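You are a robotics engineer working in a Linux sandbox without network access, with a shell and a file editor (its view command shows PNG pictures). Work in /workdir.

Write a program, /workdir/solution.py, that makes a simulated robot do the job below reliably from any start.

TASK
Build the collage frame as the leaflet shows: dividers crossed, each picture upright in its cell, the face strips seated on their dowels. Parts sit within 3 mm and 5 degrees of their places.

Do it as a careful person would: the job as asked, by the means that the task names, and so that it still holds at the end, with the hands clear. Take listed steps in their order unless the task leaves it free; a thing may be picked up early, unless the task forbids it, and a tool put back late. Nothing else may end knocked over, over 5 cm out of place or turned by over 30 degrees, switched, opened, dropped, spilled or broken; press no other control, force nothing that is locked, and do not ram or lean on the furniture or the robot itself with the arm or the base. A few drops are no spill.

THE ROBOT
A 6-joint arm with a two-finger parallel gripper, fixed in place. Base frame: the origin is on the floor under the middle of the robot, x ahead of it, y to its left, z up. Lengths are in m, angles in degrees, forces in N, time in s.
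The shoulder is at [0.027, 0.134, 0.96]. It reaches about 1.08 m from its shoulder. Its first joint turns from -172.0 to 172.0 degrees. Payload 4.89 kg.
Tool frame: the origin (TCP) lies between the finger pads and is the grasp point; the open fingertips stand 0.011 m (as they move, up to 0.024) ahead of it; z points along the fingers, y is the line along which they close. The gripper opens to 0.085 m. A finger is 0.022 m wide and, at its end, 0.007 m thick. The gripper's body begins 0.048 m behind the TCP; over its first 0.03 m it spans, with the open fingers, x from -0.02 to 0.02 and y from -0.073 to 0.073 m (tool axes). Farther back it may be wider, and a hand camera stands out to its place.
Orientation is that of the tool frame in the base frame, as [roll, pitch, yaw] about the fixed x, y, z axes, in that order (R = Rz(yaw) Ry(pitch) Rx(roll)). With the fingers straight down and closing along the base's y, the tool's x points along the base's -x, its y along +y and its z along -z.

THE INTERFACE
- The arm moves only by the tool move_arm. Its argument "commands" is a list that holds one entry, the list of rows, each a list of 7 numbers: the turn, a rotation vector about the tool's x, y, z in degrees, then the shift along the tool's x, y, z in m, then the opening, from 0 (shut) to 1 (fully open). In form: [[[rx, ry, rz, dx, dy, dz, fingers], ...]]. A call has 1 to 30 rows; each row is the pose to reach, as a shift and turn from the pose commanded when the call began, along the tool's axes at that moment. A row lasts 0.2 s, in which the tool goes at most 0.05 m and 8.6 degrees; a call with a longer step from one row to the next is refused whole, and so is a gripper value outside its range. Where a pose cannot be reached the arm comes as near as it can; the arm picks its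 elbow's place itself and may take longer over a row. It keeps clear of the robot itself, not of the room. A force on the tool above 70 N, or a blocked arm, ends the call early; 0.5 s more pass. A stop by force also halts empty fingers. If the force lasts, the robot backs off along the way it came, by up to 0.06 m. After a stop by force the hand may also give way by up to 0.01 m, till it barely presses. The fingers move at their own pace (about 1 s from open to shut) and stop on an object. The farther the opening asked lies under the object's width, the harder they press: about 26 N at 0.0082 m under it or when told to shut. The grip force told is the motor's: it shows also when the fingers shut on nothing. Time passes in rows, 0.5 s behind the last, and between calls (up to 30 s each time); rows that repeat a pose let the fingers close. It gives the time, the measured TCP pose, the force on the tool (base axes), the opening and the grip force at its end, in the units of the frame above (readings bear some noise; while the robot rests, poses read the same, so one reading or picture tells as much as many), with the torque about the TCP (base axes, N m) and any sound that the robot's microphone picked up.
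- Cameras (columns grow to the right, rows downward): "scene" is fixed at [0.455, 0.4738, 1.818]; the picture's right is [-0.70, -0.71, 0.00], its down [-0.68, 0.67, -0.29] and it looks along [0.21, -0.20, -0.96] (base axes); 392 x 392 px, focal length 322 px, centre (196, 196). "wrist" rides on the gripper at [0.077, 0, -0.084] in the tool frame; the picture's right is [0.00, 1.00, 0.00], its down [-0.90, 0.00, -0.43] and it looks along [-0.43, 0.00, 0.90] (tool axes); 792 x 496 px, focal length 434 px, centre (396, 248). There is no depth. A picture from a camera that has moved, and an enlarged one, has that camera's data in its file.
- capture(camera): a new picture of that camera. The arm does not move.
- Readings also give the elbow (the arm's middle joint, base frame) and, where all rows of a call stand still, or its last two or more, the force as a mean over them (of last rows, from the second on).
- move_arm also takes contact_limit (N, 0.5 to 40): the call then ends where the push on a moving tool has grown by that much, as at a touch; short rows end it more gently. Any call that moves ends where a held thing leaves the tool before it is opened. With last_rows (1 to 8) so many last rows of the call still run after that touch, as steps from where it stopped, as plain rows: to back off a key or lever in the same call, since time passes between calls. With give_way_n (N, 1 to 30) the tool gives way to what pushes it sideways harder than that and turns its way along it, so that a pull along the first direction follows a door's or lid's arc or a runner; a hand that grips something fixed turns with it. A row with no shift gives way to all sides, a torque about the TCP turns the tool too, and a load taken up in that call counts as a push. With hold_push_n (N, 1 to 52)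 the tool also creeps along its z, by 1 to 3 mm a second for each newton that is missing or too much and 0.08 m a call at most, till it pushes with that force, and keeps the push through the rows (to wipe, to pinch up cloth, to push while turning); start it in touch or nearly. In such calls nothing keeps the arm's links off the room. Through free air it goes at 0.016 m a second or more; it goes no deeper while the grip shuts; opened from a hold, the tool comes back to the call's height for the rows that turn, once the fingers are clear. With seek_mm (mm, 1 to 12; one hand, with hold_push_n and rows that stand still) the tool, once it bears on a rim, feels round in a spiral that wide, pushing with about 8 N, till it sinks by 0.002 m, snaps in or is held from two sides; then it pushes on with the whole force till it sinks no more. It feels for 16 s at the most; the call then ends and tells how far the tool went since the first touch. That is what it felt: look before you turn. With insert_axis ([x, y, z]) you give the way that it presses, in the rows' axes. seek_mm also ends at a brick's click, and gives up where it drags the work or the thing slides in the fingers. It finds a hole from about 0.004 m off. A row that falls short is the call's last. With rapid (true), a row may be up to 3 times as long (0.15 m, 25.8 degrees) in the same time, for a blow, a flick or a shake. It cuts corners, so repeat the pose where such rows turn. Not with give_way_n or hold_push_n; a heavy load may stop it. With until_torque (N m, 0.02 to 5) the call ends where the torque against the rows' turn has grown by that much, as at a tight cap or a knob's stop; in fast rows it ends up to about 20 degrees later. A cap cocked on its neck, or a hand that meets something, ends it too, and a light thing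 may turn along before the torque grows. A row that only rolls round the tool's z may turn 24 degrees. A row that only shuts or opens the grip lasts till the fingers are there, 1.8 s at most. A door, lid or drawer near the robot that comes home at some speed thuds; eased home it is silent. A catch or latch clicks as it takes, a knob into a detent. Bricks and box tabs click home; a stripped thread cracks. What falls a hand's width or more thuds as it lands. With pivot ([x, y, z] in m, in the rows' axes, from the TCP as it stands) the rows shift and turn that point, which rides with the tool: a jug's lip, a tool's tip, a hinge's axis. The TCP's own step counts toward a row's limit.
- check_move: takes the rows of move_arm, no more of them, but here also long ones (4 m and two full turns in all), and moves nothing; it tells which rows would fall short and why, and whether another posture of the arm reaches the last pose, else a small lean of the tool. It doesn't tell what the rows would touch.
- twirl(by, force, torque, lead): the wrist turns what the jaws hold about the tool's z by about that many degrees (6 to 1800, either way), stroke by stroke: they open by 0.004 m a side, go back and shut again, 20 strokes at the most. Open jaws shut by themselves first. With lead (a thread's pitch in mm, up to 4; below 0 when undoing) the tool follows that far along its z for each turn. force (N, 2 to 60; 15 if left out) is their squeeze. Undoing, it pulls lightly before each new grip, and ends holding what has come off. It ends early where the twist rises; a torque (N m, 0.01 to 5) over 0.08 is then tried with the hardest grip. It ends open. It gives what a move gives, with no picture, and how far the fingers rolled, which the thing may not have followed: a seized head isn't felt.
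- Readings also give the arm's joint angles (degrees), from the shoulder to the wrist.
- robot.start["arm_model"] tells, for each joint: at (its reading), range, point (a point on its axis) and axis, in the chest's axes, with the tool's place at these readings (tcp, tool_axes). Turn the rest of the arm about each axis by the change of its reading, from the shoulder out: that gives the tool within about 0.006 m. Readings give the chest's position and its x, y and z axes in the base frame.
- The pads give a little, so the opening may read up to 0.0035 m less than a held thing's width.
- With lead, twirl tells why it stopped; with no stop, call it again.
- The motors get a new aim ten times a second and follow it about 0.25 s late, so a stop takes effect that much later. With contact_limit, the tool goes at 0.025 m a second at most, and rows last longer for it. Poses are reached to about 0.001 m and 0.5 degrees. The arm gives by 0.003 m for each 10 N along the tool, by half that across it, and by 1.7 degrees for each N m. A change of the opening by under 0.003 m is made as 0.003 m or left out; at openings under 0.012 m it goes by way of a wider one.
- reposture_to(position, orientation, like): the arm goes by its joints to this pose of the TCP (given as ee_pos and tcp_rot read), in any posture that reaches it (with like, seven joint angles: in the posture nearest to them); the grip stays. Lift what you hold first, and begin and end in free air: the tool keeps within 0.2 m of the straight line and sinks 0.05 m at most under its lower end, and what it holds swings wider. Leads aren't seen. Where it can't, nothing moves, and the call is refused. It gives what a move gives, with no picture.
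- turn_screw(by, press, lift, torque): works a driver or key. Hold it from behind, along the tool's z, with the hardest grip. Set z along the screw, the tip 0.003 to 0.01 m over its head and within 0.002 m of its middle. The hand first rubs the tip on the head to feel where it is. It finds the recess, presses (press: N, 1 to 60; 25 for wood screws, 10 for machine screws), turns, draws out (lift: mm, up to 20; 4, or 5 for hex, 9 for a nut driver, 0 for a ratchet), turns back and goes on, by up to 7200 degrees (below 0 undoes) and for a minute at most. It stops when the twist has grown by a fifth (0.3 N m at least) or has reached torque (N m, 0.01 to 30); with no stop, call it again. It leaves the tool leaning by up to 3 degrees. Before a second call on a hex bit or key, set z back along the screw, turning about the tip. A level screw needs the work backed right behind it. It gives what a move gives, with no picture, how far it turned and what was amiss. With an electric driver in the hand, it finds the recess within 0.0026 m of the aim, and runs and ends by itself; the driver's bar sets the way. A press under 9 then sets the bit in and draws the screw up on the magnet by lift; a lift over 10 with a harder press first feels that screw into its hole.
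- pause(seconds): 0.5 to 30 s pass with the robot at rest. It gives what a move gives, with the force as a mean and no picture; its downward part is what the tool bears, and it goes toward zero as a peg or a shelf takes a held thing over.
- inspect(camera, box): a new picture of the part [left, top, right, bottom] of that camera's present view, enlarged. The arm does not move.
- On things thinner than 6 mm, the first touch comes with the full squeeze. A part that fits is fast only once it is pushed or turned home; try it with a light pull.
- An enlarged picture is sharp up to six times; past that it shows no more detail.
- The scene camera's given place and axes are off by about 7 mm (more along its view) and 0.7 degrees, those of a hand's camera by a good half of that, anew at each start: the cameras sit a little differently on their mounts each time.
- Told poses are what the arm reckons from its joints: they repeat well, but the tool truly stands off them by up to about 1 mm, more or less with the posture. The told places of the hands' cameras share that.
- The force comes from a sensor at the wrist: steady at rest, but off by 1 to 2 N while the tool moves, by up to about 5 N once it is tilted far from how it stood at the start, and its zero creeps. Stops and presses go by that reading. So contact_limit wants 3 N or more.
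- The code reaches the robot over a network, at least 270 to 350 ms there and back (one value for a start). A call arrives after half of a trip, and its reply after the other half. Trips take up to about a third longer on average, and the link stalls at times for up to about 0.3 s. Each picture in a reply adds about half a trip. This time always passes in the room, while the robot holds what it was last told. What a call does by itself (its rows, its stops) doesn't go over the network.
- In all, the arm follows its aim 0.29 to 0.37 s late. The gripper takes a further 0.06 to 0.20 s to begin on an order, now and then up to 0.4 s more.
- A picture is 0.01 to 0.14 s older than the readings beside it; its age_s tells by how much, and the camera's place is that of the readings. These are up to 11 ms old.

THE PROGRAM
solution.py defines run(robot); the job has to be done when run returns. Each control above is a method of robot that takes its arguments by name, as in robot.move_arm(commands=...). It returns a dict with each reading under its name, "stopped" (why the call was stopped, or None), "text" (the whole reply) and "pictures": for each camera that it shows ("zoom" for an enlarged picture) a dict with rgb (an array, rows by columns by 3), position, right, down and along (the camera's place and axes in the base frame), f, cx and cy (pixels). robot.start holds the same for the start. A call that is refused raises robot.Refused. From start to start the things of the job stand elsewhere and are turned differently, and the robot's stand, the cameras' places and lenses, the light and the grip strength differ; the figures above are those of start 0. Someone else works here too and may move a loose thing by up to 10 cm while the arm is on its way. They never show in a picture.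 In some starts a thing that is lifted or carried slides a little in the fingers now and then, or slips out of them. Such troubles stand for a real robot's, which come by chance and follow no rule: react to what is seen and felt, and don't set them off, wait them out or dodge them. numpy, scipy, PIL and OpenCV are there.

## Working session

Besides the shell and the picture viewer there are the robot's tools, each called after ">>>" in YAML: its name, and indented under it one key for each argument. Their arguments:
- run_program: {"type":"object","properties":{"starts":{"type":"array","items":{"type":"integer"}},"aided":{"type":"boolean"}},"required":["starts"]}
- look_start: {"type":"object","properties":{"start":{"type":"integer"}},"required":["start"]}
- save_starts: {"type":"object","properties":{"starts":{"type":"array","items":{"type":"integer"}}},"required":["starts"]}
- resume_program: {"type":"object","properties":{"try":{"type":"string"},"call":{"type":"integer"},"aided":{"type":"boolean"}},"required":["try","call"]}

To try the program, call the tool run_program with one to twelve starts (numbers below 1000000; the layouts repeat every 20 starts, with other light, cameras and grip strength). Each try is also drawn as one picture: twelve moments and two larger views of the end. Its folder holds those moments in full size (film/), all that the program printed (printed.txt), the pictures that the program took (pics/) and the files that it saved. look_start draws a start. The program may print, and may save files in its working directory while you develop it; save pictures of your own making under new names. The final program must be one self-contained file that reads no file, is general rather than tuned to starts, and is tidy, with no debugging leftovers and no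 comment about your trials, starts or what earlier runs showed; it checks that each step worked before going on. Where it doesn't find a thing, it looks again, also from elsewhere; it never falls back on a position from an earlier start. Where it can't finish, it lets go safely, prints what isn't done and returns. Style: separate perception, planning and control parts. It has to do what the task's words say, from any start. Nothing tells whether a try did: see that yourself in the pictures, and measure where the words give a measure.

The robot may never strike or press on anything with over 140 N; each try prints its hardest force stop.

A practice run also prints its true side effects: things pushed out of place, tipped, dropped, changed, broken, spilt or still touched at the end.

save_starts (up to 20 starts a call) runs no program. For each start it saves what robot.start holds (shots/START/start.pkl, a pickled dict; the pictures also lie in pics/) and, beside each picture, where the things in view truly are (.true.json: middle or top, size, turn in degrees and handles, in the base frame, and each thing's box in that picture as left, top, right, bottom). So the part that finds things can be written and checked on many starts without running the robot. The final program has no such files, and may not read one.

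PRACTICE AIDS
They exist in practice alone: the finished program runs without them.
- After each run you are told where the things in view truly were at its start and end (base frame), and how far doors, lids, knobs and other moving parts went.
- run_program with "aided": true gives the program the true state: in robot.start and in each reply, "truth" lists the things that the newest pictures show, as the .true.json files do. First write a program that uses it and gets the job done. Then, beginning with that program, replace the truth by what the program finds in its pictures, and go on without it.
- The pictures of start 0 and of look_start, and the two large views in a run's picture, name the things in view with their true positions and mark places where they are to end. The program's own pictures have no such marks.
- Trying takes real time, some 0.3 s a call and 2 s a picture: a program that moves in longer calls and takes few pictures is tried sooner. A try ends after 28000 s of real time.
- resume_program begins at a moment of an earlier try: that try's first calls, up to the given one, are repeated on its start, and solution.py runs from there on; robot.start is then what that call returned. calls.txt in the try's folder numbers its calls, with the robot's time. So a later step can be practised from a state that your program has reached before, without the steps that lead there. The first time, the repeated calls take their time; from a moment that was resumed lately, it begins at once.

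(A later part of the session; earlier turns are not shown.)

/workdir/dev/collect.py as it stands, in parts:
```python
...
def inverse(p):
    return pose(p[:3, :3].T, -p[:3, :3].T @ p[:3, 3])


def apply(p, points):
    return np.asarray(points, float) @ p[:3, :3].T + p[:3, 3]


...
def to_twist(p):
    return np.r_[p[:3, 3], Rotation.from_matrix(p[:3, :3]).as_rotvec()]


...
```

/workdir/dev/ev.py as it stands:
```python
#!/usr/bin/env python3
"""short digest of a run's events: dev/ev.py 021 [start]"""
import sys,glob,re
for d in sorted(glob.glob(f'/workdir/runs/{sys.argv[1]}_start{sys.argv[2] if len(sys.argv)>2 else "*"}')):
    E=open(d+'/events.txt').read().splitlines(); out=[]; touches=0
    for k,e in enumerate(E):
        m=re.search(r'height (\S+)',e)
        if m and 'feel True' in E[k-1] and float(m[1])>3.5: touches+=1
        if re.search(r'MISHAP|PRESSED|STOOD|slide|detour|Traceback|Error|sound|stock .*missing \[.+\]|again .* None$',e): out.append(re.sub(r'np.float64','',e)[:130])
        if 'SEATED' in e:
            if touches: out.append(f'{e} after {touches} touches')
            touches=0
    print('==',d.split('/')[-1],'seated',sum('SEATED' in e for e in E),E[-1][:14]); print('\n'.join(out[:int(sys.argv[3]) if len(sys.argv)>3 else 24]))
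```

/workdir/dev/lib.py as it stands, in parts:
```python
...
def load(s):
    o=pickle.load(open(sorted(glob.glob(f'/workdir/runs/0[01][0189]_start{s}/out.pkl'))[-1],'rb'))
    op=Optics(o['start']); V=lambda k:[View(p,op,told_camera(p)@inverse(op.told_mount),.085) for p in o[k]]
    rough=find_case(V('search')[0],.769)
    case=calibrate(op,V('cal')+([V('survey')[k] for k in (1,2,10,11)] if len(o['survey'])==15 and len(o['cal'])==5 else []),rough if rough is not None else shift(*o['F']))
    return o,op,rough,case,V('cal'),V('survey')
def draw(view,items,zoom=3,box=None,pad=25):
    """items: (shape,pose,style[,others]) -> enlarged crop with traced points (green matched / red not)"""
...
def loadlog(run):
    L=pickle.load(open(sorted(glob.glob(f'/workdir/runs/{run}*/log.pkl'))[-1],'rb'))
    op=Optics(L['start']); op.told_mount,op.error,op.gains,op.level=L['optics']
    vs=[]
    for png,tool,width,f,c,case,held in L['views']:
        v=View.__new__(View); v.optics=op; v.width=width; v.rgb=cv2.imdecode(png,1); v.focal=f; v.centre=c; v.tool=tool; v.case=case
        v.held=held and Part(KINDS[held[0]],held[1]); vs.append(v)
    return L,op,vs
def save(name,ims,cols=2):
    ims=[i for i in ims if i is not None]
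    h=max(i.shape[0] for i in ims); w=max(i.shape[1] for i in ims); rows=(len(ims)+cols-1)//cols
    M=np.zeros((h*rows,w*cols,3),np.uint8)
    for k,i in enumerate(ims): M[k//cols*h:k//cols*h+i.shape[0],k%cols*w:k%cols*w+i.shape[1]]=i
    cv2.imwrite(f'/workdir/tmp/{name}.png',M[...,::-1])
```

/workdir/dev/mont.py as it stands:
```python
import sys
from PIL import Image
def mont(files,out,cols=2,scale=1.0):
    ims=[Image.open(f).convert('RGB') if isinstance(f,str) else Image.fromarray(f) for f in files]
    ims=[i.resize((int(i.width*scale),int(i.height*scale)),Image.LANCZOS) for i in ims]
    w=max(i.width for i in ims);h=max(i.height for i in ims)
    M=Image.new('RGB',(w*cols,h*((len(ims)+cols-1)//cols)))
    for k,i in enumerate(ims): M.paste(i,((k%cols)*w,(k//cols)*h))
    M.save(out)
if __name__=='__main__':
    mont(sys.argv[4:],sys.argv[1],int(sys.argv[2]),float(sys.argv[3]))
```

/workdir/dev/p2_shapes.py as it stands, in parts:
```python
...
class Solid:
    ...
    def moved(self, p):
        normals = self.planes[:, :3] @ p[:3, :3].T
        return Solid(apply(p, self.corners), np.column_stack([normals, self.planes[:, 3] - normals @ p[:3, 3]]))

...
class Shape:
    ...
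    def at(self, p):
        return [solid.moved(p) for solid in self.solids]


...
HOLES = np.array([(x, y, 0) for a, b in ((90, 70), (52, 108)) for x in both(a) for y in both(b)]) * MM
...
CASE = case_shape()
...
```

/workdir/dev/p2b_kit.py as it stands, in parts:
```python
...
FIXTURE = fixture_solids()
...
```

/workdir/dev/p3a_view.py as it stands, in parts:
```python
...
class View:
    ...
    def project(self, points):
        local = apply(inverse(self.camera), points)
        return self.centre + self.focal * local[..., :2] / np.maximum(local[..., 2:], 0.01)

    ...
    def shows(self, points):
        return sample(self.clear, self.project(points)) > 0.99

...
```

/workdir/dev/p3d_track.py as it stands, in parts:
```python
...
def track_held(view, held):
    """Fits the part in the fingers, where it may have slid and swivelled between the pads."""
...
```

```bash
cd /workdir && python3 dev/ev.py 021
```

```text
== 021_start11 seated 16 [1311 3113s] s
[108 258s] SEATED long divider after 4 touches
[143 337s] SEATED long divider after 1 touches
[177 413s] SEATED short divider after 1 touches
[215 503s] SEATED short divider after 1 touches
[324 755s]  PRESSED
[399 926s] SEATED red picture after 2 touches
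[448 1035s] MISHAP the brown picture did not go in
[490 1117s] SEATED brown picture after 1 touches
[616 1444s] MISHAP the long face strip did not go in
[657 1541s] SEATED long face strip after 10 touches
[687 1613s] SEATED short face strip after 1 touches
[715 1681s]  detour ((5.0), [0.0, 356.0, 7.24, 0.0, 151.81, 96.71])
[731 1727s]  again long face strip [177, 178] None
[739 1742s] stock 0 missing ['long face strip']
[773 1819s]  detour ((0.0), [0.0, 308.0, 5.12, 0.0, 37.42, 176.07])
[788 1860s]  again long face strip [201, 202] None
[796 1877s] stock 0 missing ['long face strip']
[830 1955s]  detour ((0.0), [0.0, 308.0, 5.12, 0.0, 37.42, 176.07])
[833 1963s] MISHAP the long face strip has moved
[845 1986s]  again long face strip [227, 225, 226, 228] None
[845 1986s] stock 0 missing ['long face strip']
[880 2067s]  detour ((0.0), [0.0, 308.0, 5.12, 0.0, 37.42, 176.07])
[966 2293s] MISHAP the long face strip did not go in
[994 2360s] MISHAP the part slipped out of the fingers
== 021_start12 seated 17 [647 1409s] SE
[136 303s]  detour None
[136 303s]  slide [-0.0, 12.0, 0.0]
[160 373s] MISHAP the short divider did not topple in the fingers
[172 395s] stock 13 missing ['short divider']
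[207 465s]  detour ((6.4), [-93.0, -240.0, -13.0, 0.0, 0.0, 0.0])
[276 618s] SEATED short divider after 3 touches
[284 632s] MISHAP the blue picture has moved
[296 653s]  again blue picture [89, 87, 88, 86] None
[524 1125s]  PRESSED
[587 1269s] SEATED long face strip after 1 touches
[642 1400s]  PRESSED
== 021_start16 seated 17 [824 1960s] SE
[89 219s] MISHAP the long divider did not topple in the fingers
[124 301s]  STOOD
[135 328s] MISHAP the part slipped out of the fingers
[191 453s] SEATED long divider after 2 touches
[223 524s]  detour ((1.5), [-117.0, -180.0, -18.0, -41.77, -100.84, 100.84])
[228 544s] MISHAP the fingers did not close on the short divider
[250 591s] MISHAP the fingers did not close on the short divider
[267 624s]  detour ((2.0), [-117.0, -180.0, -18.0, -41.77, -100.84, 100.84])
[300 715s]  STOOD
[419 986s] MISHAP the part slipped out of the fingers
[459 1072s]  PRESSED
[591 1356s]  PRESSED
[702 1660s] MISHAP the long face strip did not go in
[745 1763s] SEATED long face strip after 10 touches
== 021_start3 seated 17 [871 2059s] SE
[119 278s] MISHAP the part slipped out of the fingers
[143 330s] MISHAP the part slipped out of the fingers
[189 434s] SEATED short divider after 1 touches
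[251 575s] MISHAP the part slipped out of the fingers
[294 668s] MISHAP the part slipped out of the fingers
[402 898s] MISHAP the part slipped out of the fingers
[495 1100s]  PRESSED
[535 1192s] SEATED long face strip after 1 touches
[548 1221s] MISHAP the part slipped out of the fingers
[619 1397s]  detour ((0.0), [-0.0, 380.0, 5.12, 0.0, 37.42, 176.07])
[634 1442s]  again long face strip [185, 186] None
[649 1480s] MISHAP the long face strip has moved
[661 1503s]  again long face strip [196, 195, 197, 194] None
[754 1757s] MISHAP the long face strip did not go in
[871 2059s] SEATED long face strip after 19 touches/workdir/dev/ev.py:9: SyntaxWarning: invalid escape sequence '\['
  if re.search('MISHAP|PRESSED|STOOD|slide|detour|Traceback|Error|sound|stock .*missing \[.+\]|again .* None$',e): out.append(re.sub(r'np.float64','',e)[:130])
```

```bash
cd /workdir
sed -i "s/if re.search('MISHAP/if re.search(r'MISHAP/" dev/ev.py
show(){ awk -v a=$2 -v b=$3 '{n=substr($1,2)+0} n>=a&&n<=b' runs/$1/events.txt | grep -v "line_up\|lying\|feel True" | sed 's/TRUE //; s/  */ /g' | cut -c1-140; }; show 021_start3 690 870 | head -64
```

```text
[690 1584s] height 10.1
[693 1588s] held v204 q0.77 [-0.02, 0.0, -0.0, -0.01, -0.02, 0.02] w29.9 at [-119.67, -0.06, 39.03] d[-0.2, -2.1, -6.8] dyaw -0.0 tilt 0/0.2
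[693 1588s] case v204 q0.82 [0.19, -0.05, 0.36, -0.0, 0.01, 0.21]
[697 1603s] height 9.8
[700 1607s] held v205 q0.77 [-0.14, -0.0, 0.01, -0.01, 0.16, 0.03] w29.9 at [-119.63, -0.57, 39.14] d[0.5, -2.1, -6.3] dyaw -0.1 tilt 0/0.1
[700 1607s] case v205 q0.84 [0.07, -0.32, 0.13, 0.0, 0.0, 0.07]
[702 1615s] height 9.6
[705 1619s] held v206 q0.78 [-0.08, -0.0, -0.02, -0.01, 0.06, 0.01] w29.9 at [-119.39, -0.46, 38.48] d[0.2, -2.7, -6.8] dyaw -0.4 tilt 0/0.4
[705 1619s] case v206 q0.82 [0.23, -0.03, 0.07, 0.0, 0.0, -0.01]
[712 1643s] height 9.3
[715 1647s] held v207 q0.76 [-0.01, -0.0, -0.0, -0.01, 0.06, 0.0] w29.9 at [-119.09, -0.53, 38.93] d[-0.3, -2.6, -6.3] dyaw -0.3 tilt 0/0.2
[715 1647s] case v207 q0.88 [0.06, -0.09, -0.08, 0.0, -0.0, 0.03]
[723 1675s] height 9.7
[726 1679s] held v208 q0.76 [-0.07, -0.0, 0.01, -0.01, 0.12, 0.0] w29.9 at [-119.24, -0.88, 38.76] d[-0.2, -2.1, -6.0] dyaw -0.2 tilt 1/0.3
[726 1679s] case v208 q0.85 [-0.24, -0.03, -0.03, 0.0, -0.0, 0.02]
[732 1700s] height 9.9
[735 1704s] held v209 q0.76 [-0.12, -0.0, 0.02, -0.01, 0.16, 0.0] w29.9 at [-119.86, -0.37, 38.71] d[-0.3, -2.6, -5.9] dyaw -0.4 tilt 0/0.6
[735 1704s] case v209 q0.84 [0.02, 0.11, -0.03, -0.0, -0.0, -0.09]
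[743 1732s] height 9.6
[746 1736s] held v210 q0.76 [-0.11, -0.0, -0.02, -0.01, 0.19, 0.01] w29.9 at [-119.92, -0.02, 38.84] d[-0.3, -2.2, -6.1] dyaw 0.1 tilt 0/0.1
[746 1736s] case v210 q0.82 [-0.09, -0.32, 0.07, 0.0, 0.0, 0.01]
[748 1743s] height 15.3
[751 1746s] held v211 q0.75 [-1.89, 0.01, -0.13, -0.01, 2.5, 0.05] w29.9 at [-120.39, 0.44, 37.41] d[0.2, -3.4, -5.7] dyaw -0.1 tilt 3/2.5
[751 1746s] case v211 q0.87 [0.07, -0.04, -0.06, 0.0, -0.0, 0.01]
[753 1755s] height 9.6
[754 1757s] MISHAP the long face strip did not go in
[759 1770s] PUT [0.0, 200.0, 0.0, 0.0, 0.0, 180.0]
[771 1793s] stock 1 missing []
[776 1805s] again long face strip [216, 217] ('long face strip', 0.92, [-4.6, 200.11, -1.21, -0.19, 2.17, -179.43], 'd[-0.2, -0.3, -5.4] dya
[776 1805s] PICK long face strip cost 0.0 open 44 [34.0, 0.0, 20.29, 0.0, 0.0, 180.0]
[782 1819s] feel False [0.4, -0.1, 0.4] [-0.2, -0.1, 0.6]
[785 1824s] held v219 q0.88 [-0.26, 0.09, -1.62, 0.03, 0.31, -0.09] w29.9 at [-5.3, 200.3, 25.0] d[0.6, -0.5, -5.6] dyaw -0.4 tilt 0/1.4
[787 1829s] held v220 q0.79 [-1.91, 0.04, -0.32, -0.03, -0.31, -0.04] w29.9 at [-120.27, 2.3, 39.82] d[0.1, -1.2, -6.0] dyaw -0.3 tilt 2/0.4
[787 1829s] case v220 q0.80 [0.04, 0.23, -0.08, 0.0, -0.0, 0.01]
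[790 1840s] height 10.3
[793 1844s] held v221 q0.79 [-0.03, -0.01, -0.03, -0.01, 0.02, 0.02] w29.9 at [-119.94, 0.39, 38.75] d[0.7, -1.5, -6.9] dyaw -0.3 tilt 2/0.4
[793 1844s] case v221 q0.83 [0.0, 0.1, -0.04, -0.0, -0.0, -0.03]
[800 1869s] height 10.3
[803 1873s] held v222 q0.79 [-0.02, -0.03, 0.02, -0.01, 0.07, 0.03] w29.9 at [-119.8, -0.57, 39.03] d[0.5, -0.7, -7.1] dyaw -0.2 tilt 1/0.2
[803 1873s] case v222 q0.80 [0.22, 0.04, -0.06, -0.0, -0.0, 0.04]
[807 1887s] height 10.6
[810 1891s] held v223 q0.79 [-0.06, 0.01, 0.04, -0.02, 0.06, 0.03] w29.9 at [-119.6, 0.1, 38.5] d[0.3, -1.3, -6.6] dyaw -0.0 tilt 1/0.3
[810 1891s] case v223 q0.78 [0.02, -0.04, -0.06, 0.0, -0.0, -0.04]
[815 1909s] height 9.0
[818 1913s] held v224 q0.79 [-0.0, -0.02, -0.01, -0.01, 0.01, -0.0] w29.9 at [-119.54, -0.6, 38.92] d[0.3, -1.6, -7.0] dyaw -0.2 tilt 1/0.2
[818 1913s] case v224 q0.83 [0.29, 0.03, -0.0, -0.0, 0.0, -0.0]
[820 1922s] height 9.6
[823 1925s] held v225 q0.79 [-0.01, 0.01, 0.0, -0.02, 0.04, -0.01] w29.9 at [-119.46, -0.65, 39.09] d[-0.1, -1.6, -6.2] dyaw -0.3 tilt 1/0.2
[823 1925s] case v225 q0.88 [-0.05, -0.01, -0.07, 0.0, -0.0, -0.01]
[829 1947s] height 9.0
[832 1951s] held v226 q0.79 [-0.05, -0.0, 0.04, -0.01, 0.07, -0.01] w29.9 at [-119.05, 0.57, 39.07] d[0.6, -0.9, -7.1] dyaw -0.2 tilt 1/0.1
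[832 1951s] case v226 q0.84 [-0.05, 0.17, -0.11, 0.0, -0.0, 0.0]
[835 1962s] height 9.3
[838 1966s] held v227 q0.79 [-0.01, -0.01, -0.0, -0.01, 0.04, 0.0] w29.9 at [-120.19, -1.13, 38.7] d[-0.3, -1.3, -6.6] dyaw -0.4 tilt 1/0.2
[838 1966s] case v227 q0.80 [0.14, -0.28, -0.09, -0.0, -0.0, -0.02]
[845 1991s] height 8.6
[848 1995s] held v228 q0.78 [0.01, 0.0, 0.03, -0.01, -0.01, -0.02] w29.9 at [-119.79, -0.38, 39.5] d[0.3, -1.1, -6.4] dyaw 0.0 tilt 1/0.1
[848 1995s] case v228 q0.81 [-0.13, -0.21, -0.12, 0.0, -0.0, -0.02]
[853 2013s] height 10.6
[856 2017s] held v229 q0.80 [0.0, -0.01, 0.0, -0.01, 0.0, 0.02] w29.9 at [-119.76, -0.34, 38.87] d[0.3, -1.1, -6.8] dyaw 0.0 tilt 1/0.0
[856 2017s] case v229 q0.82 [-0.05, -0.03, 0.03, -0.0, 0.0, -0.06]
[864 2045s] feel False [-0.0, -0.0, 0.3] [-0.7, 0.6, 1.2]
[864 2045s] height 1.4
```

```bash
cd /workdir && cat > tmp/x.py <<'E'
exec(open('/workdir/dev/lib.py').read())
import re
ims=[]
def g(im): return (255*(im/255.)**.55).astype(np.uint8)
for run in ('021_start3','021_start11','021_start16','021_start12'):
    L,op,V=loadlog(run); rows=[]
    for e in L['events']:
        m=re.search(r'held v(\d+) .* at (\[.*?\]) TRUE d(\[.*?\]) dyaw (\S+) tilt (\d+)',e)
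        if m and V[int(m[1])].held.kind.family=='strip':
            v=V[int(m[1])]; at=eval(m[2]); d=np.array(eval(m[3]))+[0,0,4.5]; rows.append((int(m[1]),round(at[0]/60),round(at[1]/140),*(d@v.tool[:3,:3]),int(m[5])))
    R=np.array(rows); print(run,'err',to_twist(op.error)[:3].round(4))
    for key in sorted({(r[1],r[2]) for r in rows}):
        S=R[(R[:,1]==key[0])&(R[:,2]==key[1])]; print('   ',key,len(S),int(S[0,0]),S[:,3:].mean(0).round(1),S[:,3:].std(0).round(1))
    S=R[np.abs(R[:,1])==2]
    for k in (int(S[0,0]),int(S[-2,0])):
        v=V[k]; f=track_held(v,v.held); ims.append(g(draw(v,[(v.held.kind.shape,f.pose,'dark')],zoom=2,box=(295,0,495,190))))
save('a',ims,4)
E
OMP_NUM_THREADS=1 python3 tmp/x.py
```

```text
021_start3 err [-0.0016  0.0004 -0.0007]
    (-2, 0) 20 202 [ 1.9 -0.1  1.8  1. ] [0.7 0.3 0.5 0.9]
    (0, -1) 1 172 [1.  0.9 1.7 1. ] [0. 0. 0. 0.]
    (0, 1) 2 155 [-0.3 -0.4  1.5  0. ] [0.3 0.2 0.5 0. ]
    (0, 2) 2 171 [-0.7 -0.3  1.7  0. ] [0.1 0.1 0.  0. ]
    (2, 0) 2 156 [0.1 0.2 1.8 1. ] [0.  0.2 0.3 0. ]
021_start11 err [ 0.0054  0.0005 -0.01  ]
    (-2, 0) 40 251 [ 0.1 -0.3 -0.2  1.1] [1.3 0.3 0.6 1.1]
    (0, -1) 2 163 [ 1.4 -0.7  0.1  0. ] [0.1 0.1 0.1 0. ]
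    (0, 1) 5 137 [-0.2 -0.   0.4  0. ] [0.6 0.2 0.4 0. ]
    (0, 2) 3 162 [-0.  -0.2  0.1  0. ] [1.  0.1 0.3 0. ]
    (2, 0) 11 138 [ 1.7 -0.5  0.1  0.5] [1.  0.3 0.4 1.2]
021_start16 err [ 0.0031 -0.0025 -0.0004]
    (-2, 0) 1 196 [-0.3  0.1  0.6  0. ] [0. 0. 0. 0.]
    (-1, 3) 1 170 [0.1 0.2 1.1 1. ] [0. 0. 0. 0.]
    (0, 1) 2 188 [-0.3  0.2  0.4  0. ] [0.  0.3 0.1 0. ]
    (0, 2) 1 209 [-0.5  0.5 -0.   0. ] [0. 0. 0. 0.]
    (0, 3) 1 195 [ 0.9 -0.2  0.8  0. ] [0. 0. 0. 0.]
    (2, 0) 11 171 [1.9 0.5 0.5 0.8] [0.9 0.3 0.5 0.9]
021_start12 err [ 0.001   0.     -0.0069]
    (-2, 0) 2 166 [-0.9  0.1  0.9  0.5] [0.  0.5 0.2 0.5]
    (0, -1) 1 174 [ 1.5 -0.1  0.7  0. ] [0. 0. 0. 0.]
    (0, 1) 1 165 [-0.7 -0.2  1.1  0. ] [0. 0. 0. 0.]
    (0, 2) 1 173 [ 1.1 -0.1  1.5  0. ] [0. 0. 0. 0.]
    (0, 3) 1 158 [-0.3 -0.3  1.2  0. ] [0. 0. 0. 0.]
    (2, 0) 1 159 [-0.7  0.2  0.7  2. ] [0. 0. 0. 0.]
```

View /workdir/tmp/a.png

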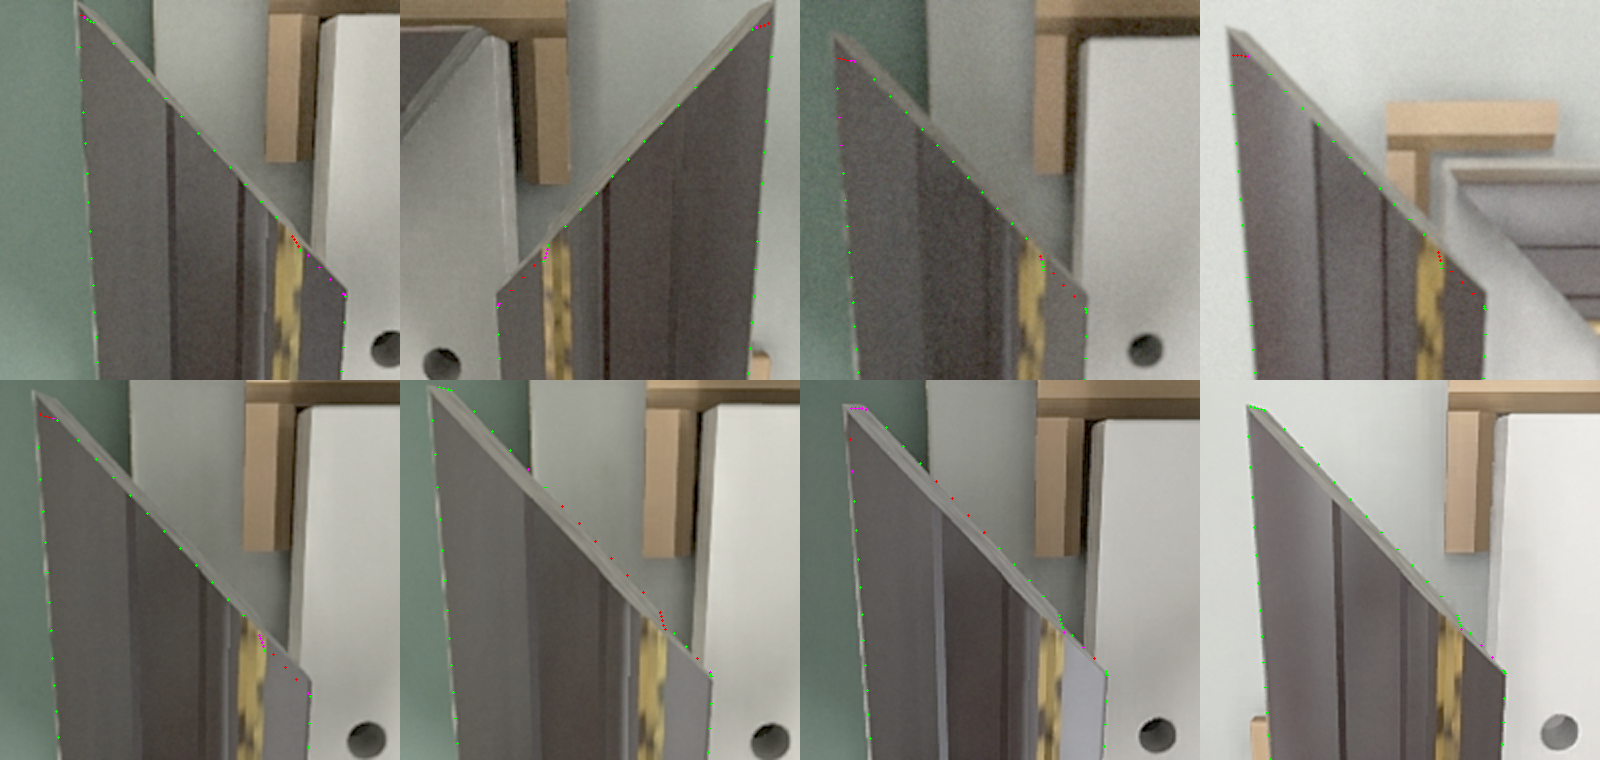

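```bash
cd /workdir
python3 - <<'E'
import re
E=open('/workdir/runs/021_start11/events.txt').read().splitlines(); cur=''
for e in E:
    n=int(e[1:].split()[0]) if e.startswith('[') else 0
    if n<885: continue
    m=re.search(r'held v(\d+) q(\S+) .* at (\[.*?\]) TRUE d(\[.*?\]) dyaw (\S+) tilt (\S+)',e)
    if m: cur=f'v{m[1]} d{m[4]} {m[5]} t{m[6]}'
    m=re.search(r'case v\d+ q(\S+) (\[.*?\])',e)
    if m: c=eval(m[2]); cur+=f' cq{m[1]} {c[0]} {c[1]} {c[5]}'
    m=re.search(r'feel (\S+) (\[.*?\]) ',e)
    if m: cur+=' f'+m[2]
    m=re.search(r'height (\S+)',e)
    if m: print(cur.replace(', ',','),'H',m[1])
    if 'MISHAP' in e or 'PICK' in e: print(e[:70])
E
python3 - <<'E'
import pickle,numpy as np
L=pickle.load(open('/workdir/runs/021_start11/log.pkl','rb')); print(L['case'].round(4)); print(L['views'][30][5][:3,3])
E
```

```text
[895 2109s] PICK long face strip cost 0.0 open 44 [34.0, 0.0, 20.29, 0
v251 d[0.8,0.7,-4.7] 0.2 t1/0.3 cq0.06 0.39 -0.01 0.06 f[0.2,0.4,12.1] H 13.5
v252 d[0.1,0.3,-4.3] -0.0 t2/1.4 cq0.06 0.56 -0.02 0.07 f[-0.0,0.1,11.8] H 12.2
v253 d[0.2,1.3,-4.1] 0.3 t3/1.4 cq0.04 0.53 -0.03 0.07 f[-0.0,0.4,11.8] H 12.2
v254 d[1.0,0.1,-3.4] -0.1 t3/1.3 cq0.05 0.35 0.0 0.04 f[0.1,0.3,10.9] H 13.1
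v255 d[0.3,0.6,-3.7] 0.2 t2/1.3 cq0.05 0.47 0.0 0.06 f[0.3,0.2,10.3] H 12.6
v256 d[0.6,0.7,-3.9] -0.1 t3/1.2 cq0.05 0.28 0.0 0.03 f[-0.1,-0.1,10.0] H 12.9
v257 d[0.1,0.5,-3.9] -0.2 t2/0.8 cq0.05 0.45 0.12 0.02 f[-0.0,-0.1,10.0] H 12.3
v258 d[0.4,0.4,-2.8] -0.3 t3/0.9 cq0.03 0.37 -0.0 0.04 f[-0.2,0.3,9.5] H 13.0
v259 d[0.5,0.8,-2.9] -0.1 t2/0.4 cq0.06 0.54 -0.02 0.07 f[0.4,0.3,8.4] H 11.3
v260 d[0.8,0.8,-3.2] 0.2 t3/0.6 cq0.05 0.31 0.01 0.02 f[0.0,0.3,8.3] H 11.4
[966 2293s] MISHAP the long face strip did not go in
[988 2344s] PICK long face strip cost 0.0 open 44 [-34.0, 0.0, 20.29, 
[994 2360s] MISHAP the part slipped out of the fingers
[1011 2400s] PICK long face strip cost 0.0 open 44 [-34.0, 0.0, 20.29,
v276 d[0.1,-0.8,-5.0] -0.1 t0/0.4 cq0.03 -0.21 0.04 0.03 f[-2.5,0.5,18.6] H 19.0
v277 d[-0.2,-0.5,-4.9] 0.0 t0/0.3 cq0.05 0.13 -0.07 -0.03 f[-3.0,0.3,18.3] H 19.0
v278 d[-0.3,-0.8,-4.9] -0.3 t1/0.2 cq0.02 -0.09 -0.07 0.03 f[-3.0,0.1,18.8] H 18.9
v279 d[-0.0,-1.0,-4.1] -0.2 t0/0.1 cq0.04 -0.06 -0.35 0.12 f[-2.8,0.3,18.7] H 19.2
v280 d[0.1,-0.9,-4.1] -0.1 t0/0.2 cq0.02 -0.04 -0.07 0.03 f[-3.1,-0.4,18.7] H 18.9
v281 d[-0.4,-0.6,-4.8] -0.3 t1/0.3 cq0.03 0.13 -0.01 -0.01 f[-2.8,0.3,18.3] H 18.9
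v282 d[-0.2,-1.1,-4.0] -0.2 t0/0.2 cq0.02 0.03 -0.0 -0.01 f[-3.3,-0.2,18.8] H 19.0
v283 d[-0.6,-0.5,-4.0] 0.2 t0/0.2 cq0.04 0.08 0.03 -0.0 f[-2.6,0.1,18.5] H 18.6
v284 d[-0.0,-1.1,-4.3] -0.0 t0/0.2 cq0.02 -0.14 -0.0 0.05 f[-2.9,-0.0,18.0] H 18.5
v285 d[-0.2,-0.9,-4.7] -0.2 t0/0.1 cq0.04 0.27 -0.09 -0.02 f[-2.8,0.3,18.5] H 18.9
[1091 2593s] MISHAP the long face strip did not go in
[1113 2639s] PICK long face strip cost 0.0 open 44 [-34.0, 0.0, 20.29,
v294 d[-0.7,-1.1,-4.2] -0.3 t1/0.2 cq0.04 0.01 0.16 -0.04 f[-3.0,0.0,18.4] H 18.9
v295 d[-0.1,-0.4,-4.5] -0.0 t0/0.3 cq0.04 0.21 0.03 -0.06 f[-2.7,0.4,18.4] H 18.8
v296 d[-0.1,-1.0,-4.7] -0.3 t1/0.5 cq0.04 -0.15 -0.0 0.0 f[-2.8,0.0,18.7] H 18.8
v297 d[-0.1,-1.1,-4.2] -0.2 t1/0.1 cq0.03 0.1 -0.02 -0.02 f[-3.1,-0.1,18.6] H 18.7
v298 d[-0.4,-0.4,-4.5] -0.2 t1/0.3 cq0.03 -0.13 0.04 0.03 f[-3.0,0.2,18.4] H 18.8
v299 d[-0.6,-0.2,-4.9] -0.2 t1/0.3 cq0.04 -0.57 0.11 0.13 f[-3.0,-0.3,18.6] H 19.2
v300 d[-0.2,-1.0,-4.3] 0.3 t1/0.7 cq0.03 0.05 0.01 -0.01 f[-2.9,-0.0,18.0] H 18.9
v301 d[-0.5,-0.2,-4.3] 0.0 t1/0.1 cq0.04 0.02 0.05 -0.03 f[-2.8,0.1,16.6] H 18.3
v302 d[-0.5,3.9,-4.2] 0.2 t4/4.0 cq0.03 0.04 0.03 -0.02 f[-3.4,-0.0,18.6] H 19.4
v303 d[0.2,3.2,-4.6] -0.2 t1/0.4 cq0.04 -0.16 -0.05 0.07 f[-2.6,0.1,18.4] H 19.1
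[1195 2840s] MISHAP the long face strip did not go in
[1217 2886s] PICK long face strip cost 0.0 open 44 [-34.0, 0.0, 20.29,
v312 d[-0.4,1.1,-4.4] -0.4 t0/0.3 cq0.02 -0.07 -0.0 0.02 f[-2.8,0.1,18.7] H 19.1
v313 d[-0.3,1.0,-4.3] -0.1 t1/0.2 cq0.05 -0.41 0.15 0.06 f[-3.2,0.1,18.8] H 19.2
v314 d[-0.4,0.7,-4.4] -0.1 t1/0.3 cq0.02 -0.11 -0.02 0.04 f[-2.8,0.1,18.8] H 19.1
v315 d[-0.3,1.3,-4.9] -0.2 t1/0.5 cq0.05 0.1 0.13 -0.07 f[-3.1,0.4,18.7] H 19.0
v316 d[-0.2,1.2,-5.0] -0.3 t1/0.3 cq0.05 0.07 0.02 -0.02 f[-3.2,-0.3,18.4] H 18.9
v317 d[-0.6,1.9,-4.5] -0.1 t0/0.2 cq0.03 -0.07 -0.01 -0.01 f[-2.6,0.5,18.5] H 18.7
v318 d[0.0,1.9,-4.8] -0.2 t1/0.3 cq0.03 -0.22 -0.0 0.05 f[-2.6,-0.1,18.6] H 19.0
v319 d[-0.1,1.6,-4.1] -0.4 t0/0.2 cq0.04 -0.35 0.01 0.09 f[-3.4,-0.0,18.5] H 18.7
v320 d[0.1,1.5,-5.1] 0.1 t1/0.3 cq0.04 0.1 0.04 -0.04 f[-3.2,0.3,18.5] H 19.0
v321 d[0.2,2.0,-4.6] -0.2 t1/0.4 cq0.04 -0.2 0.12 0.03 f[-3.2,-0.5,16.9] H 17.2
[1293 3068s] MISHAP the long face strip did not go in
[[ 1.000e+00 -2.100e-03 -1.200e-03  7.154e-01]
 [ 2.100e-03  1.000e+00  4.000e-04  2.184e-01]
 [ 1.200e-03 -5.000e-04  1.000e+00  7.687e-01]
 [ 0.000e+00  0.000e+00  0.000e+00  1.000e+00]]
[0.71510622 0.21811475 0.76861658]
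```

```bash
cd /workdir && awk '{n=substr($1,2)+0} n>=680&&n<=895' runs/021_start11/events.txt | sed 's/TRUE //; s/  */ /g; s/np.float64//' | cut -c1-175; cat > tmp/x.py <<'E'
exec(open('/workdir/dev/lib.py').read())
L,op,V=loadlog('021_start11'); ims=[]
for k in range(165,252):
    v=V[k]; pts=apply(v.case,HOLES)
    if v.shows(pts).mean()>.4 and not v.held: ims.append((k,v))
print([k for k,_ in ims])
out=[]
for k,v in [ims[0],ims[len(ims)//3],ims[2*len(ims)//3],ims[-1]]:
    im=v.rgb.copy()
    for s in [s.moved(v.case) for s in FIXTURE[4:]]+CASE.at(v.case)[:1]:
        cv2.polylines(im,[cv2.convexHull(np.clip(v.project(s.corners),-3000,3000).astype(np.int32))],True,(255,0,255),1)
    cv2.putText(im,str(k),(10,30),0,1,(255,0,0),2); out.append(im)
save('a',out,2)
E
python3 tmp/x.py
```

```text
[680 1599s] feel False [0.8, -0.0, 1.2] [4.1, 0.1, 0.8]
[680 1599s] height 1.5
[687 1613s] case v165 q0.60 [-0.59, 0.2, 0.84, 0.06, -0.01, 0.09]
[687 1613s] seat v165 q0.63 [-0.6, -0.48, -0.58, 0.15, 0.02, -0.18] d[1.0, -0.4, -4.4] dyaw 0.2 tilt 0/0.1
[687 1613s] height -0.5
[687 1613s] SEATED short face strip
[692 1623s] again short face strip [167, 168] ('short face strip', 1.0, [-0.24, 324.25, -0.04, -0.71, -0.01, 0.19], 'd[0.4, -0.2, -4.8] dyaw -0.2 tilt 0/0.7')
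[692 1623s] PICK short face strip cost 0.0 open 44 [16.0, 0.0, 20.29, 0.0, 0.0, 180.0]
[695 1630s] lying v169 q0.96 [0.33, -0.13, 0.01, 0.01, 0.08, -0.03]
[696 1634s] feel False [0.2, 0.4, 0.0] [0.5, 0.2, -0.5]
[699 1639s] held v170 q0.90 [0.28, 0.32, -0.5, -0.08, 0.46, 0.07] w30.0 at [0.73, 323.68, 25.61] d[-0.5, 0.4, -4.4] dyaw -0.1 tilt 0/1.0
[701 1647s] held v171 q0.87 [0.1, 0.04, -0.24, 0.01, 0.05, -0.02] w30.0 at [-0.61, 137.78, 39.13] none
[701 1647s] case v171 q0.71 [0.31, 0.16, -0.4, -0.01, -0.01, 0.01]
[702 1651s] line_up False [0.2]
[703 1656s] feel False [-0.4, 0.1, 1.2] [0.4, -0.1, 2.4]
[703 1656s] height 1.8
[710 1670s] case v172 q0.59 [0.39, 0.3, 0.16, 0.01, 0.0, 0.14]
[710 1670s] seat v172 q0.62 [0.07, 0.15, 0.27, 0.08, -0.23, 0.0] d[-0.1, -0.2, -4.9] dyaw -0.1 tilt 0/0.2
[710 1670s] height 0.6
[710 1670s] SEATED short face strip
[715 1681s] again long face strip [174, 175] ('long face strip', 0.91, [-33.68, 473.83, -19.32, 175.48, 0.26, -0.32], 'd[0.3, -0.1, 3.9] dyaw -0.3 tilt 180/175.5')
[715 1681s] detour ((5.0), [0.0, 356.0, 7.24, 0.0, 151.81, 96.71])
[715 1681s] PICK long face strip cost 5.0 open 38 [-64.0, -3.0, -28.72, 180.0, 0.0, 0.0]
[718 1690s] lying v176 q0.69 [-0.25, -0.35, -0.01, -0.03, 0.06, 0.05]
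[719 1694s] feel False [0.1, 0.1, 0.5] [0.4, 0.2, -0.7]
[724 1711s] feel False [0.5, 0.3, 2.0] [-1.7, -4.1, 5.7]
[726 1715s] PUT [0.0, 356.0, 7.24, 0.0, 151.81, 96.71]
[731 1727s] again long face strip [177, 178] None
[739 1742s] stock 0 missing ['long face strip']
[769 1804s] stock 1 missing []
[773 1819s] again long face strip [198, 199] ('long face strip', 0.92, [0.33, 342.26, 6.54, 7.69, 124.86, 122.9], 'd[-0.9, -4.6, -0.1] dyaw -0.3 tilt 90/90.9')
[773 1819s] detour ((0.0), [0.0, 308.0, 5.12, 0.0, 37.42, 176.07])
[773 1819s] PICK long face strip cost 0.0 open 32 [0.0, 19.48, 0.0, 0.0, 127.28, 127.28]
[776 1827s] lying v200 q0.41 [-0.09, 0.11, 0.13, -0.01, 0.01, -0.16]
[777 1831s] feel False [0.2, 0.2, 0.5] [0.3, 0.5, -0.5]
[781 1842s] feel False [1.3, 1.6, 10.9] [-2.0, -3.9, 0.9]
[783 1846s] PUT [0.0, 308.0, 5.12, 0.0, 37.42, 176.07]
[788 1860s] again long face strip [201, 202] None
[796 1877s] stock 0 missing ['long face strip']
[826 1940s] stock 1 missing []
[830 1955s] again long face strip [222, 223] ('long face strip', 0.87, [-2.31, 311.39, 6.62, 5.84, 126.07, 123.59], 'd[-1.4, -3.7, -0.2] dyaw -0.1 tilt 90/91.2')
[830 1955s] detour ((0.0), [0.0, 308.0, 5.12, 0.0, 37.42, 176.07])
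[830 1955s] PICK long face strip cost 0.0 open 32 [0.0, 19.48, 0.0, 0.0, 127.28, 127.28]
[833 1963s] lying v224 q0.35 [-0.08, 0.03, 0.21, 0.02, 0.21, -0.11]
[833 1963s] MISHAP the long face strip has moved
[845 1986s] again long face strip [227, 225, 226, 228] None
[845 1986s] stock 0 missing ['long face strip']
[876 2052s] stock 1 missing []
[880 2067s] again long face strip [244, 245] ('long face strip', 0.88, [-2.45, 311.4, 6.56, 5.9, 125.89, 123.81], 'd[-1.2, -3.8, -0.1] dyaw -0.1 tilt 90/91.0')
[880 2067s] detour ((0.0), [0.0, 308.0, 5.12, 0.0, 37.42, 176.07])
[880 2067s] PICK long face strip cost 0.0 open 32 [0.0, 19.48, 0.0, 0.0, 127.28, 127.28]
[883 2075s] lying v246 q0.41 [-0.06, 0.06, 0.15, -0.01, 0.17, -0.11]
[884 2079s] feel False [0.1, -0.0, -0.4] [-0.1, 0.2, -0.5]
[888 2091s] feel False [1.0, 0.3, 4.3] [-1.8, -3.4, 0.9]
[890 2095s] PUT [0.0, 308.0, 5.12, 0.0, 37.42, 176.07]
[895 2109s] again long face strip [247, 248] ('long face strip', 0.98, [0.31, 295.24, 0.58, 0.37, 0.16, 176.36], 'd[-0.0, 0.4, -5.2] dyaw -0.5 tilt 0/0.2')
[895 2109s] PICK long face strip cost 0.0 open 44 [34.0, 0.0, 20.29, 0.0, 0.0, 180.0]
[165, 166, 172, 173, 184, 185, 193, 194, 206, 208, 209, 217, 218, 228, 230, 231, 234, 239, 240]
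```

View /workdir/tmp/a.png

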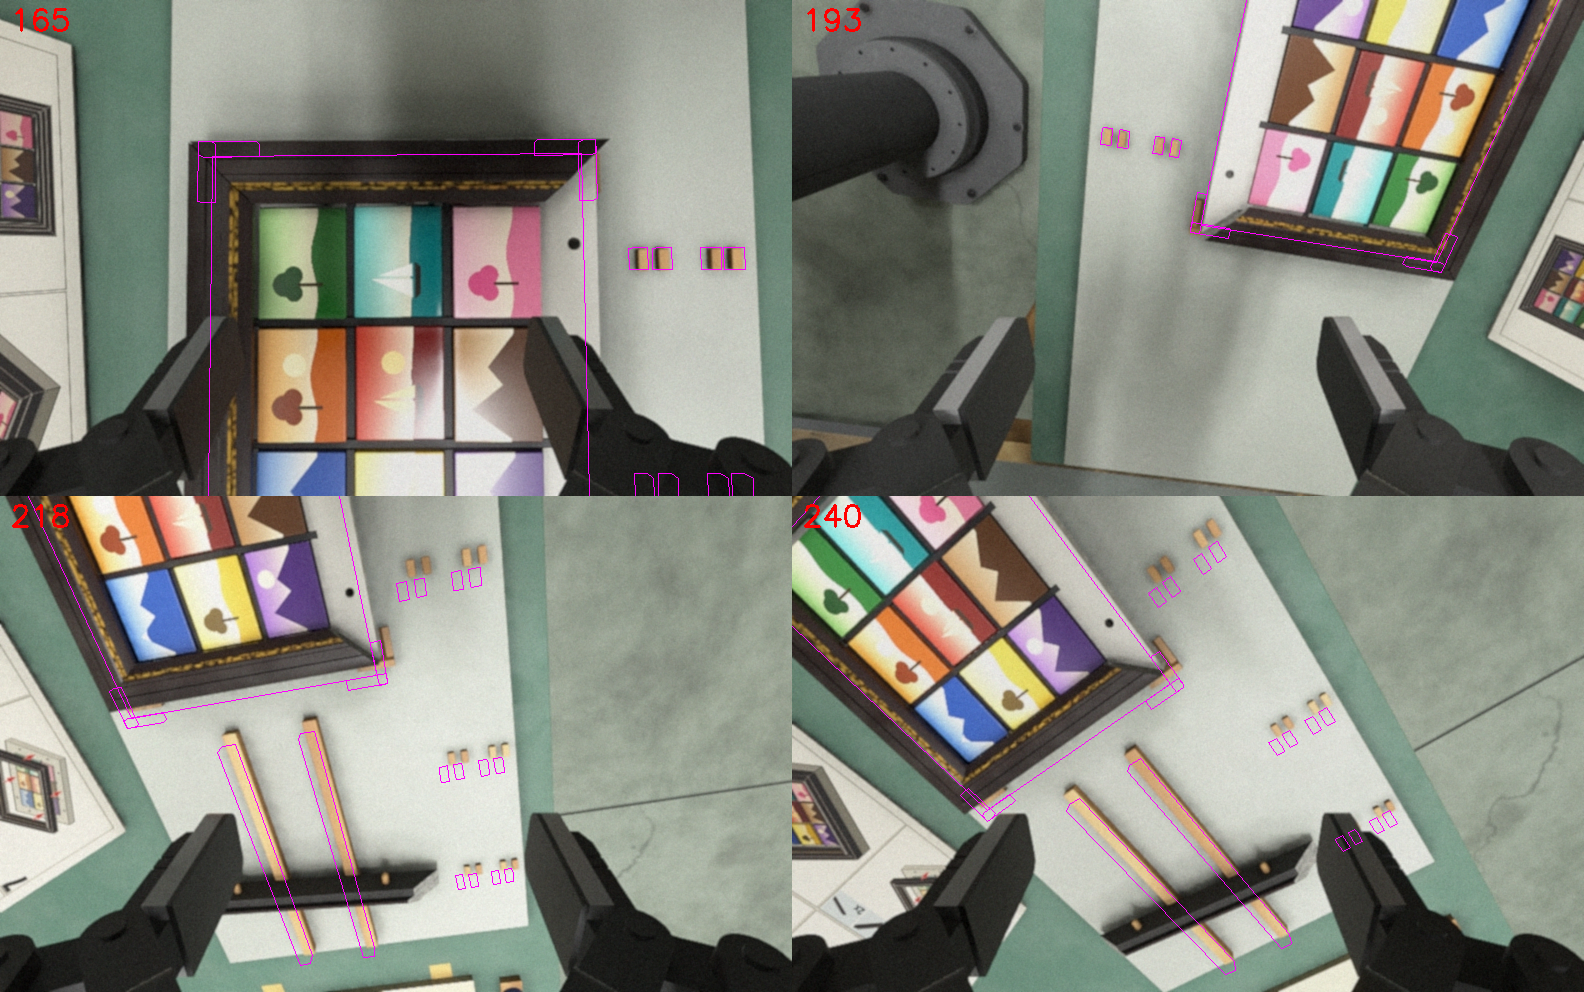

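```bash
cd /workdir && cat > tmp/x.py <<'E'
exec(open('/workdir/dev/lib.py').read())
L,op,V=loadlog('021_start11'); out=[]
for k in (177,178,199,200,201,202):
    v=V[k]; im=v.rgb.copy()
    for s in [s.moved(v.case) for s in FIXTURE[4:]]:
        if (apply(inverse(v.camera),s.corners)[:,2]>.02).all(): cv2.polylines(im,[cv2.convexHull(np.clip(v.project(s.corners),-3000,3000).astype(np.int32))],True,(255,0,255),1)
    cv2.putText(im,str(k),(10,30),0,1,(255,0,0),2); out.append(cv2.resize(im,None,fx=.67,fy=.67,interpolation=cv2.INTER_AREA))
save('a',out,3)
E
python3 tmp/x.py; sed -n '776,790p' runs/021_start11/calls.txt | tr '\n' ';'; ls runs/021_start11/film | tr '\n' ' '; cat runs/021_start11/printed.txt | tail -3
```

```text
776 1830.8 s move_arm;777 1833.3 s move_arm;778 1835.5 s move_arm;779 1839.4 s move_arm;780 1842.4 s move_arm;781 1844.5 s move_arm;782 1846.5 s move_arm;783 1849.5 s move_arm;784 1856.4 s move_arm;785 1856.8 s capture;786 1859.9 s move_arm;787 1860.2 s capture;788 1864.6 s move_arm;789 1864.9 s capture;790 1867.2 s move_arm;00_0s.png 01_53s.png 02_173s.png 03_272s.png 04_430s.png 05_825s.png 06_1022s.png 07_1402s.png 08_1727s.png 09_2130s.png 10_2907s.png 11_3123s.png long face strip: the long face strip did not go in
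Not done: long face strip
filled 16 mishaps 8 real 2844
```

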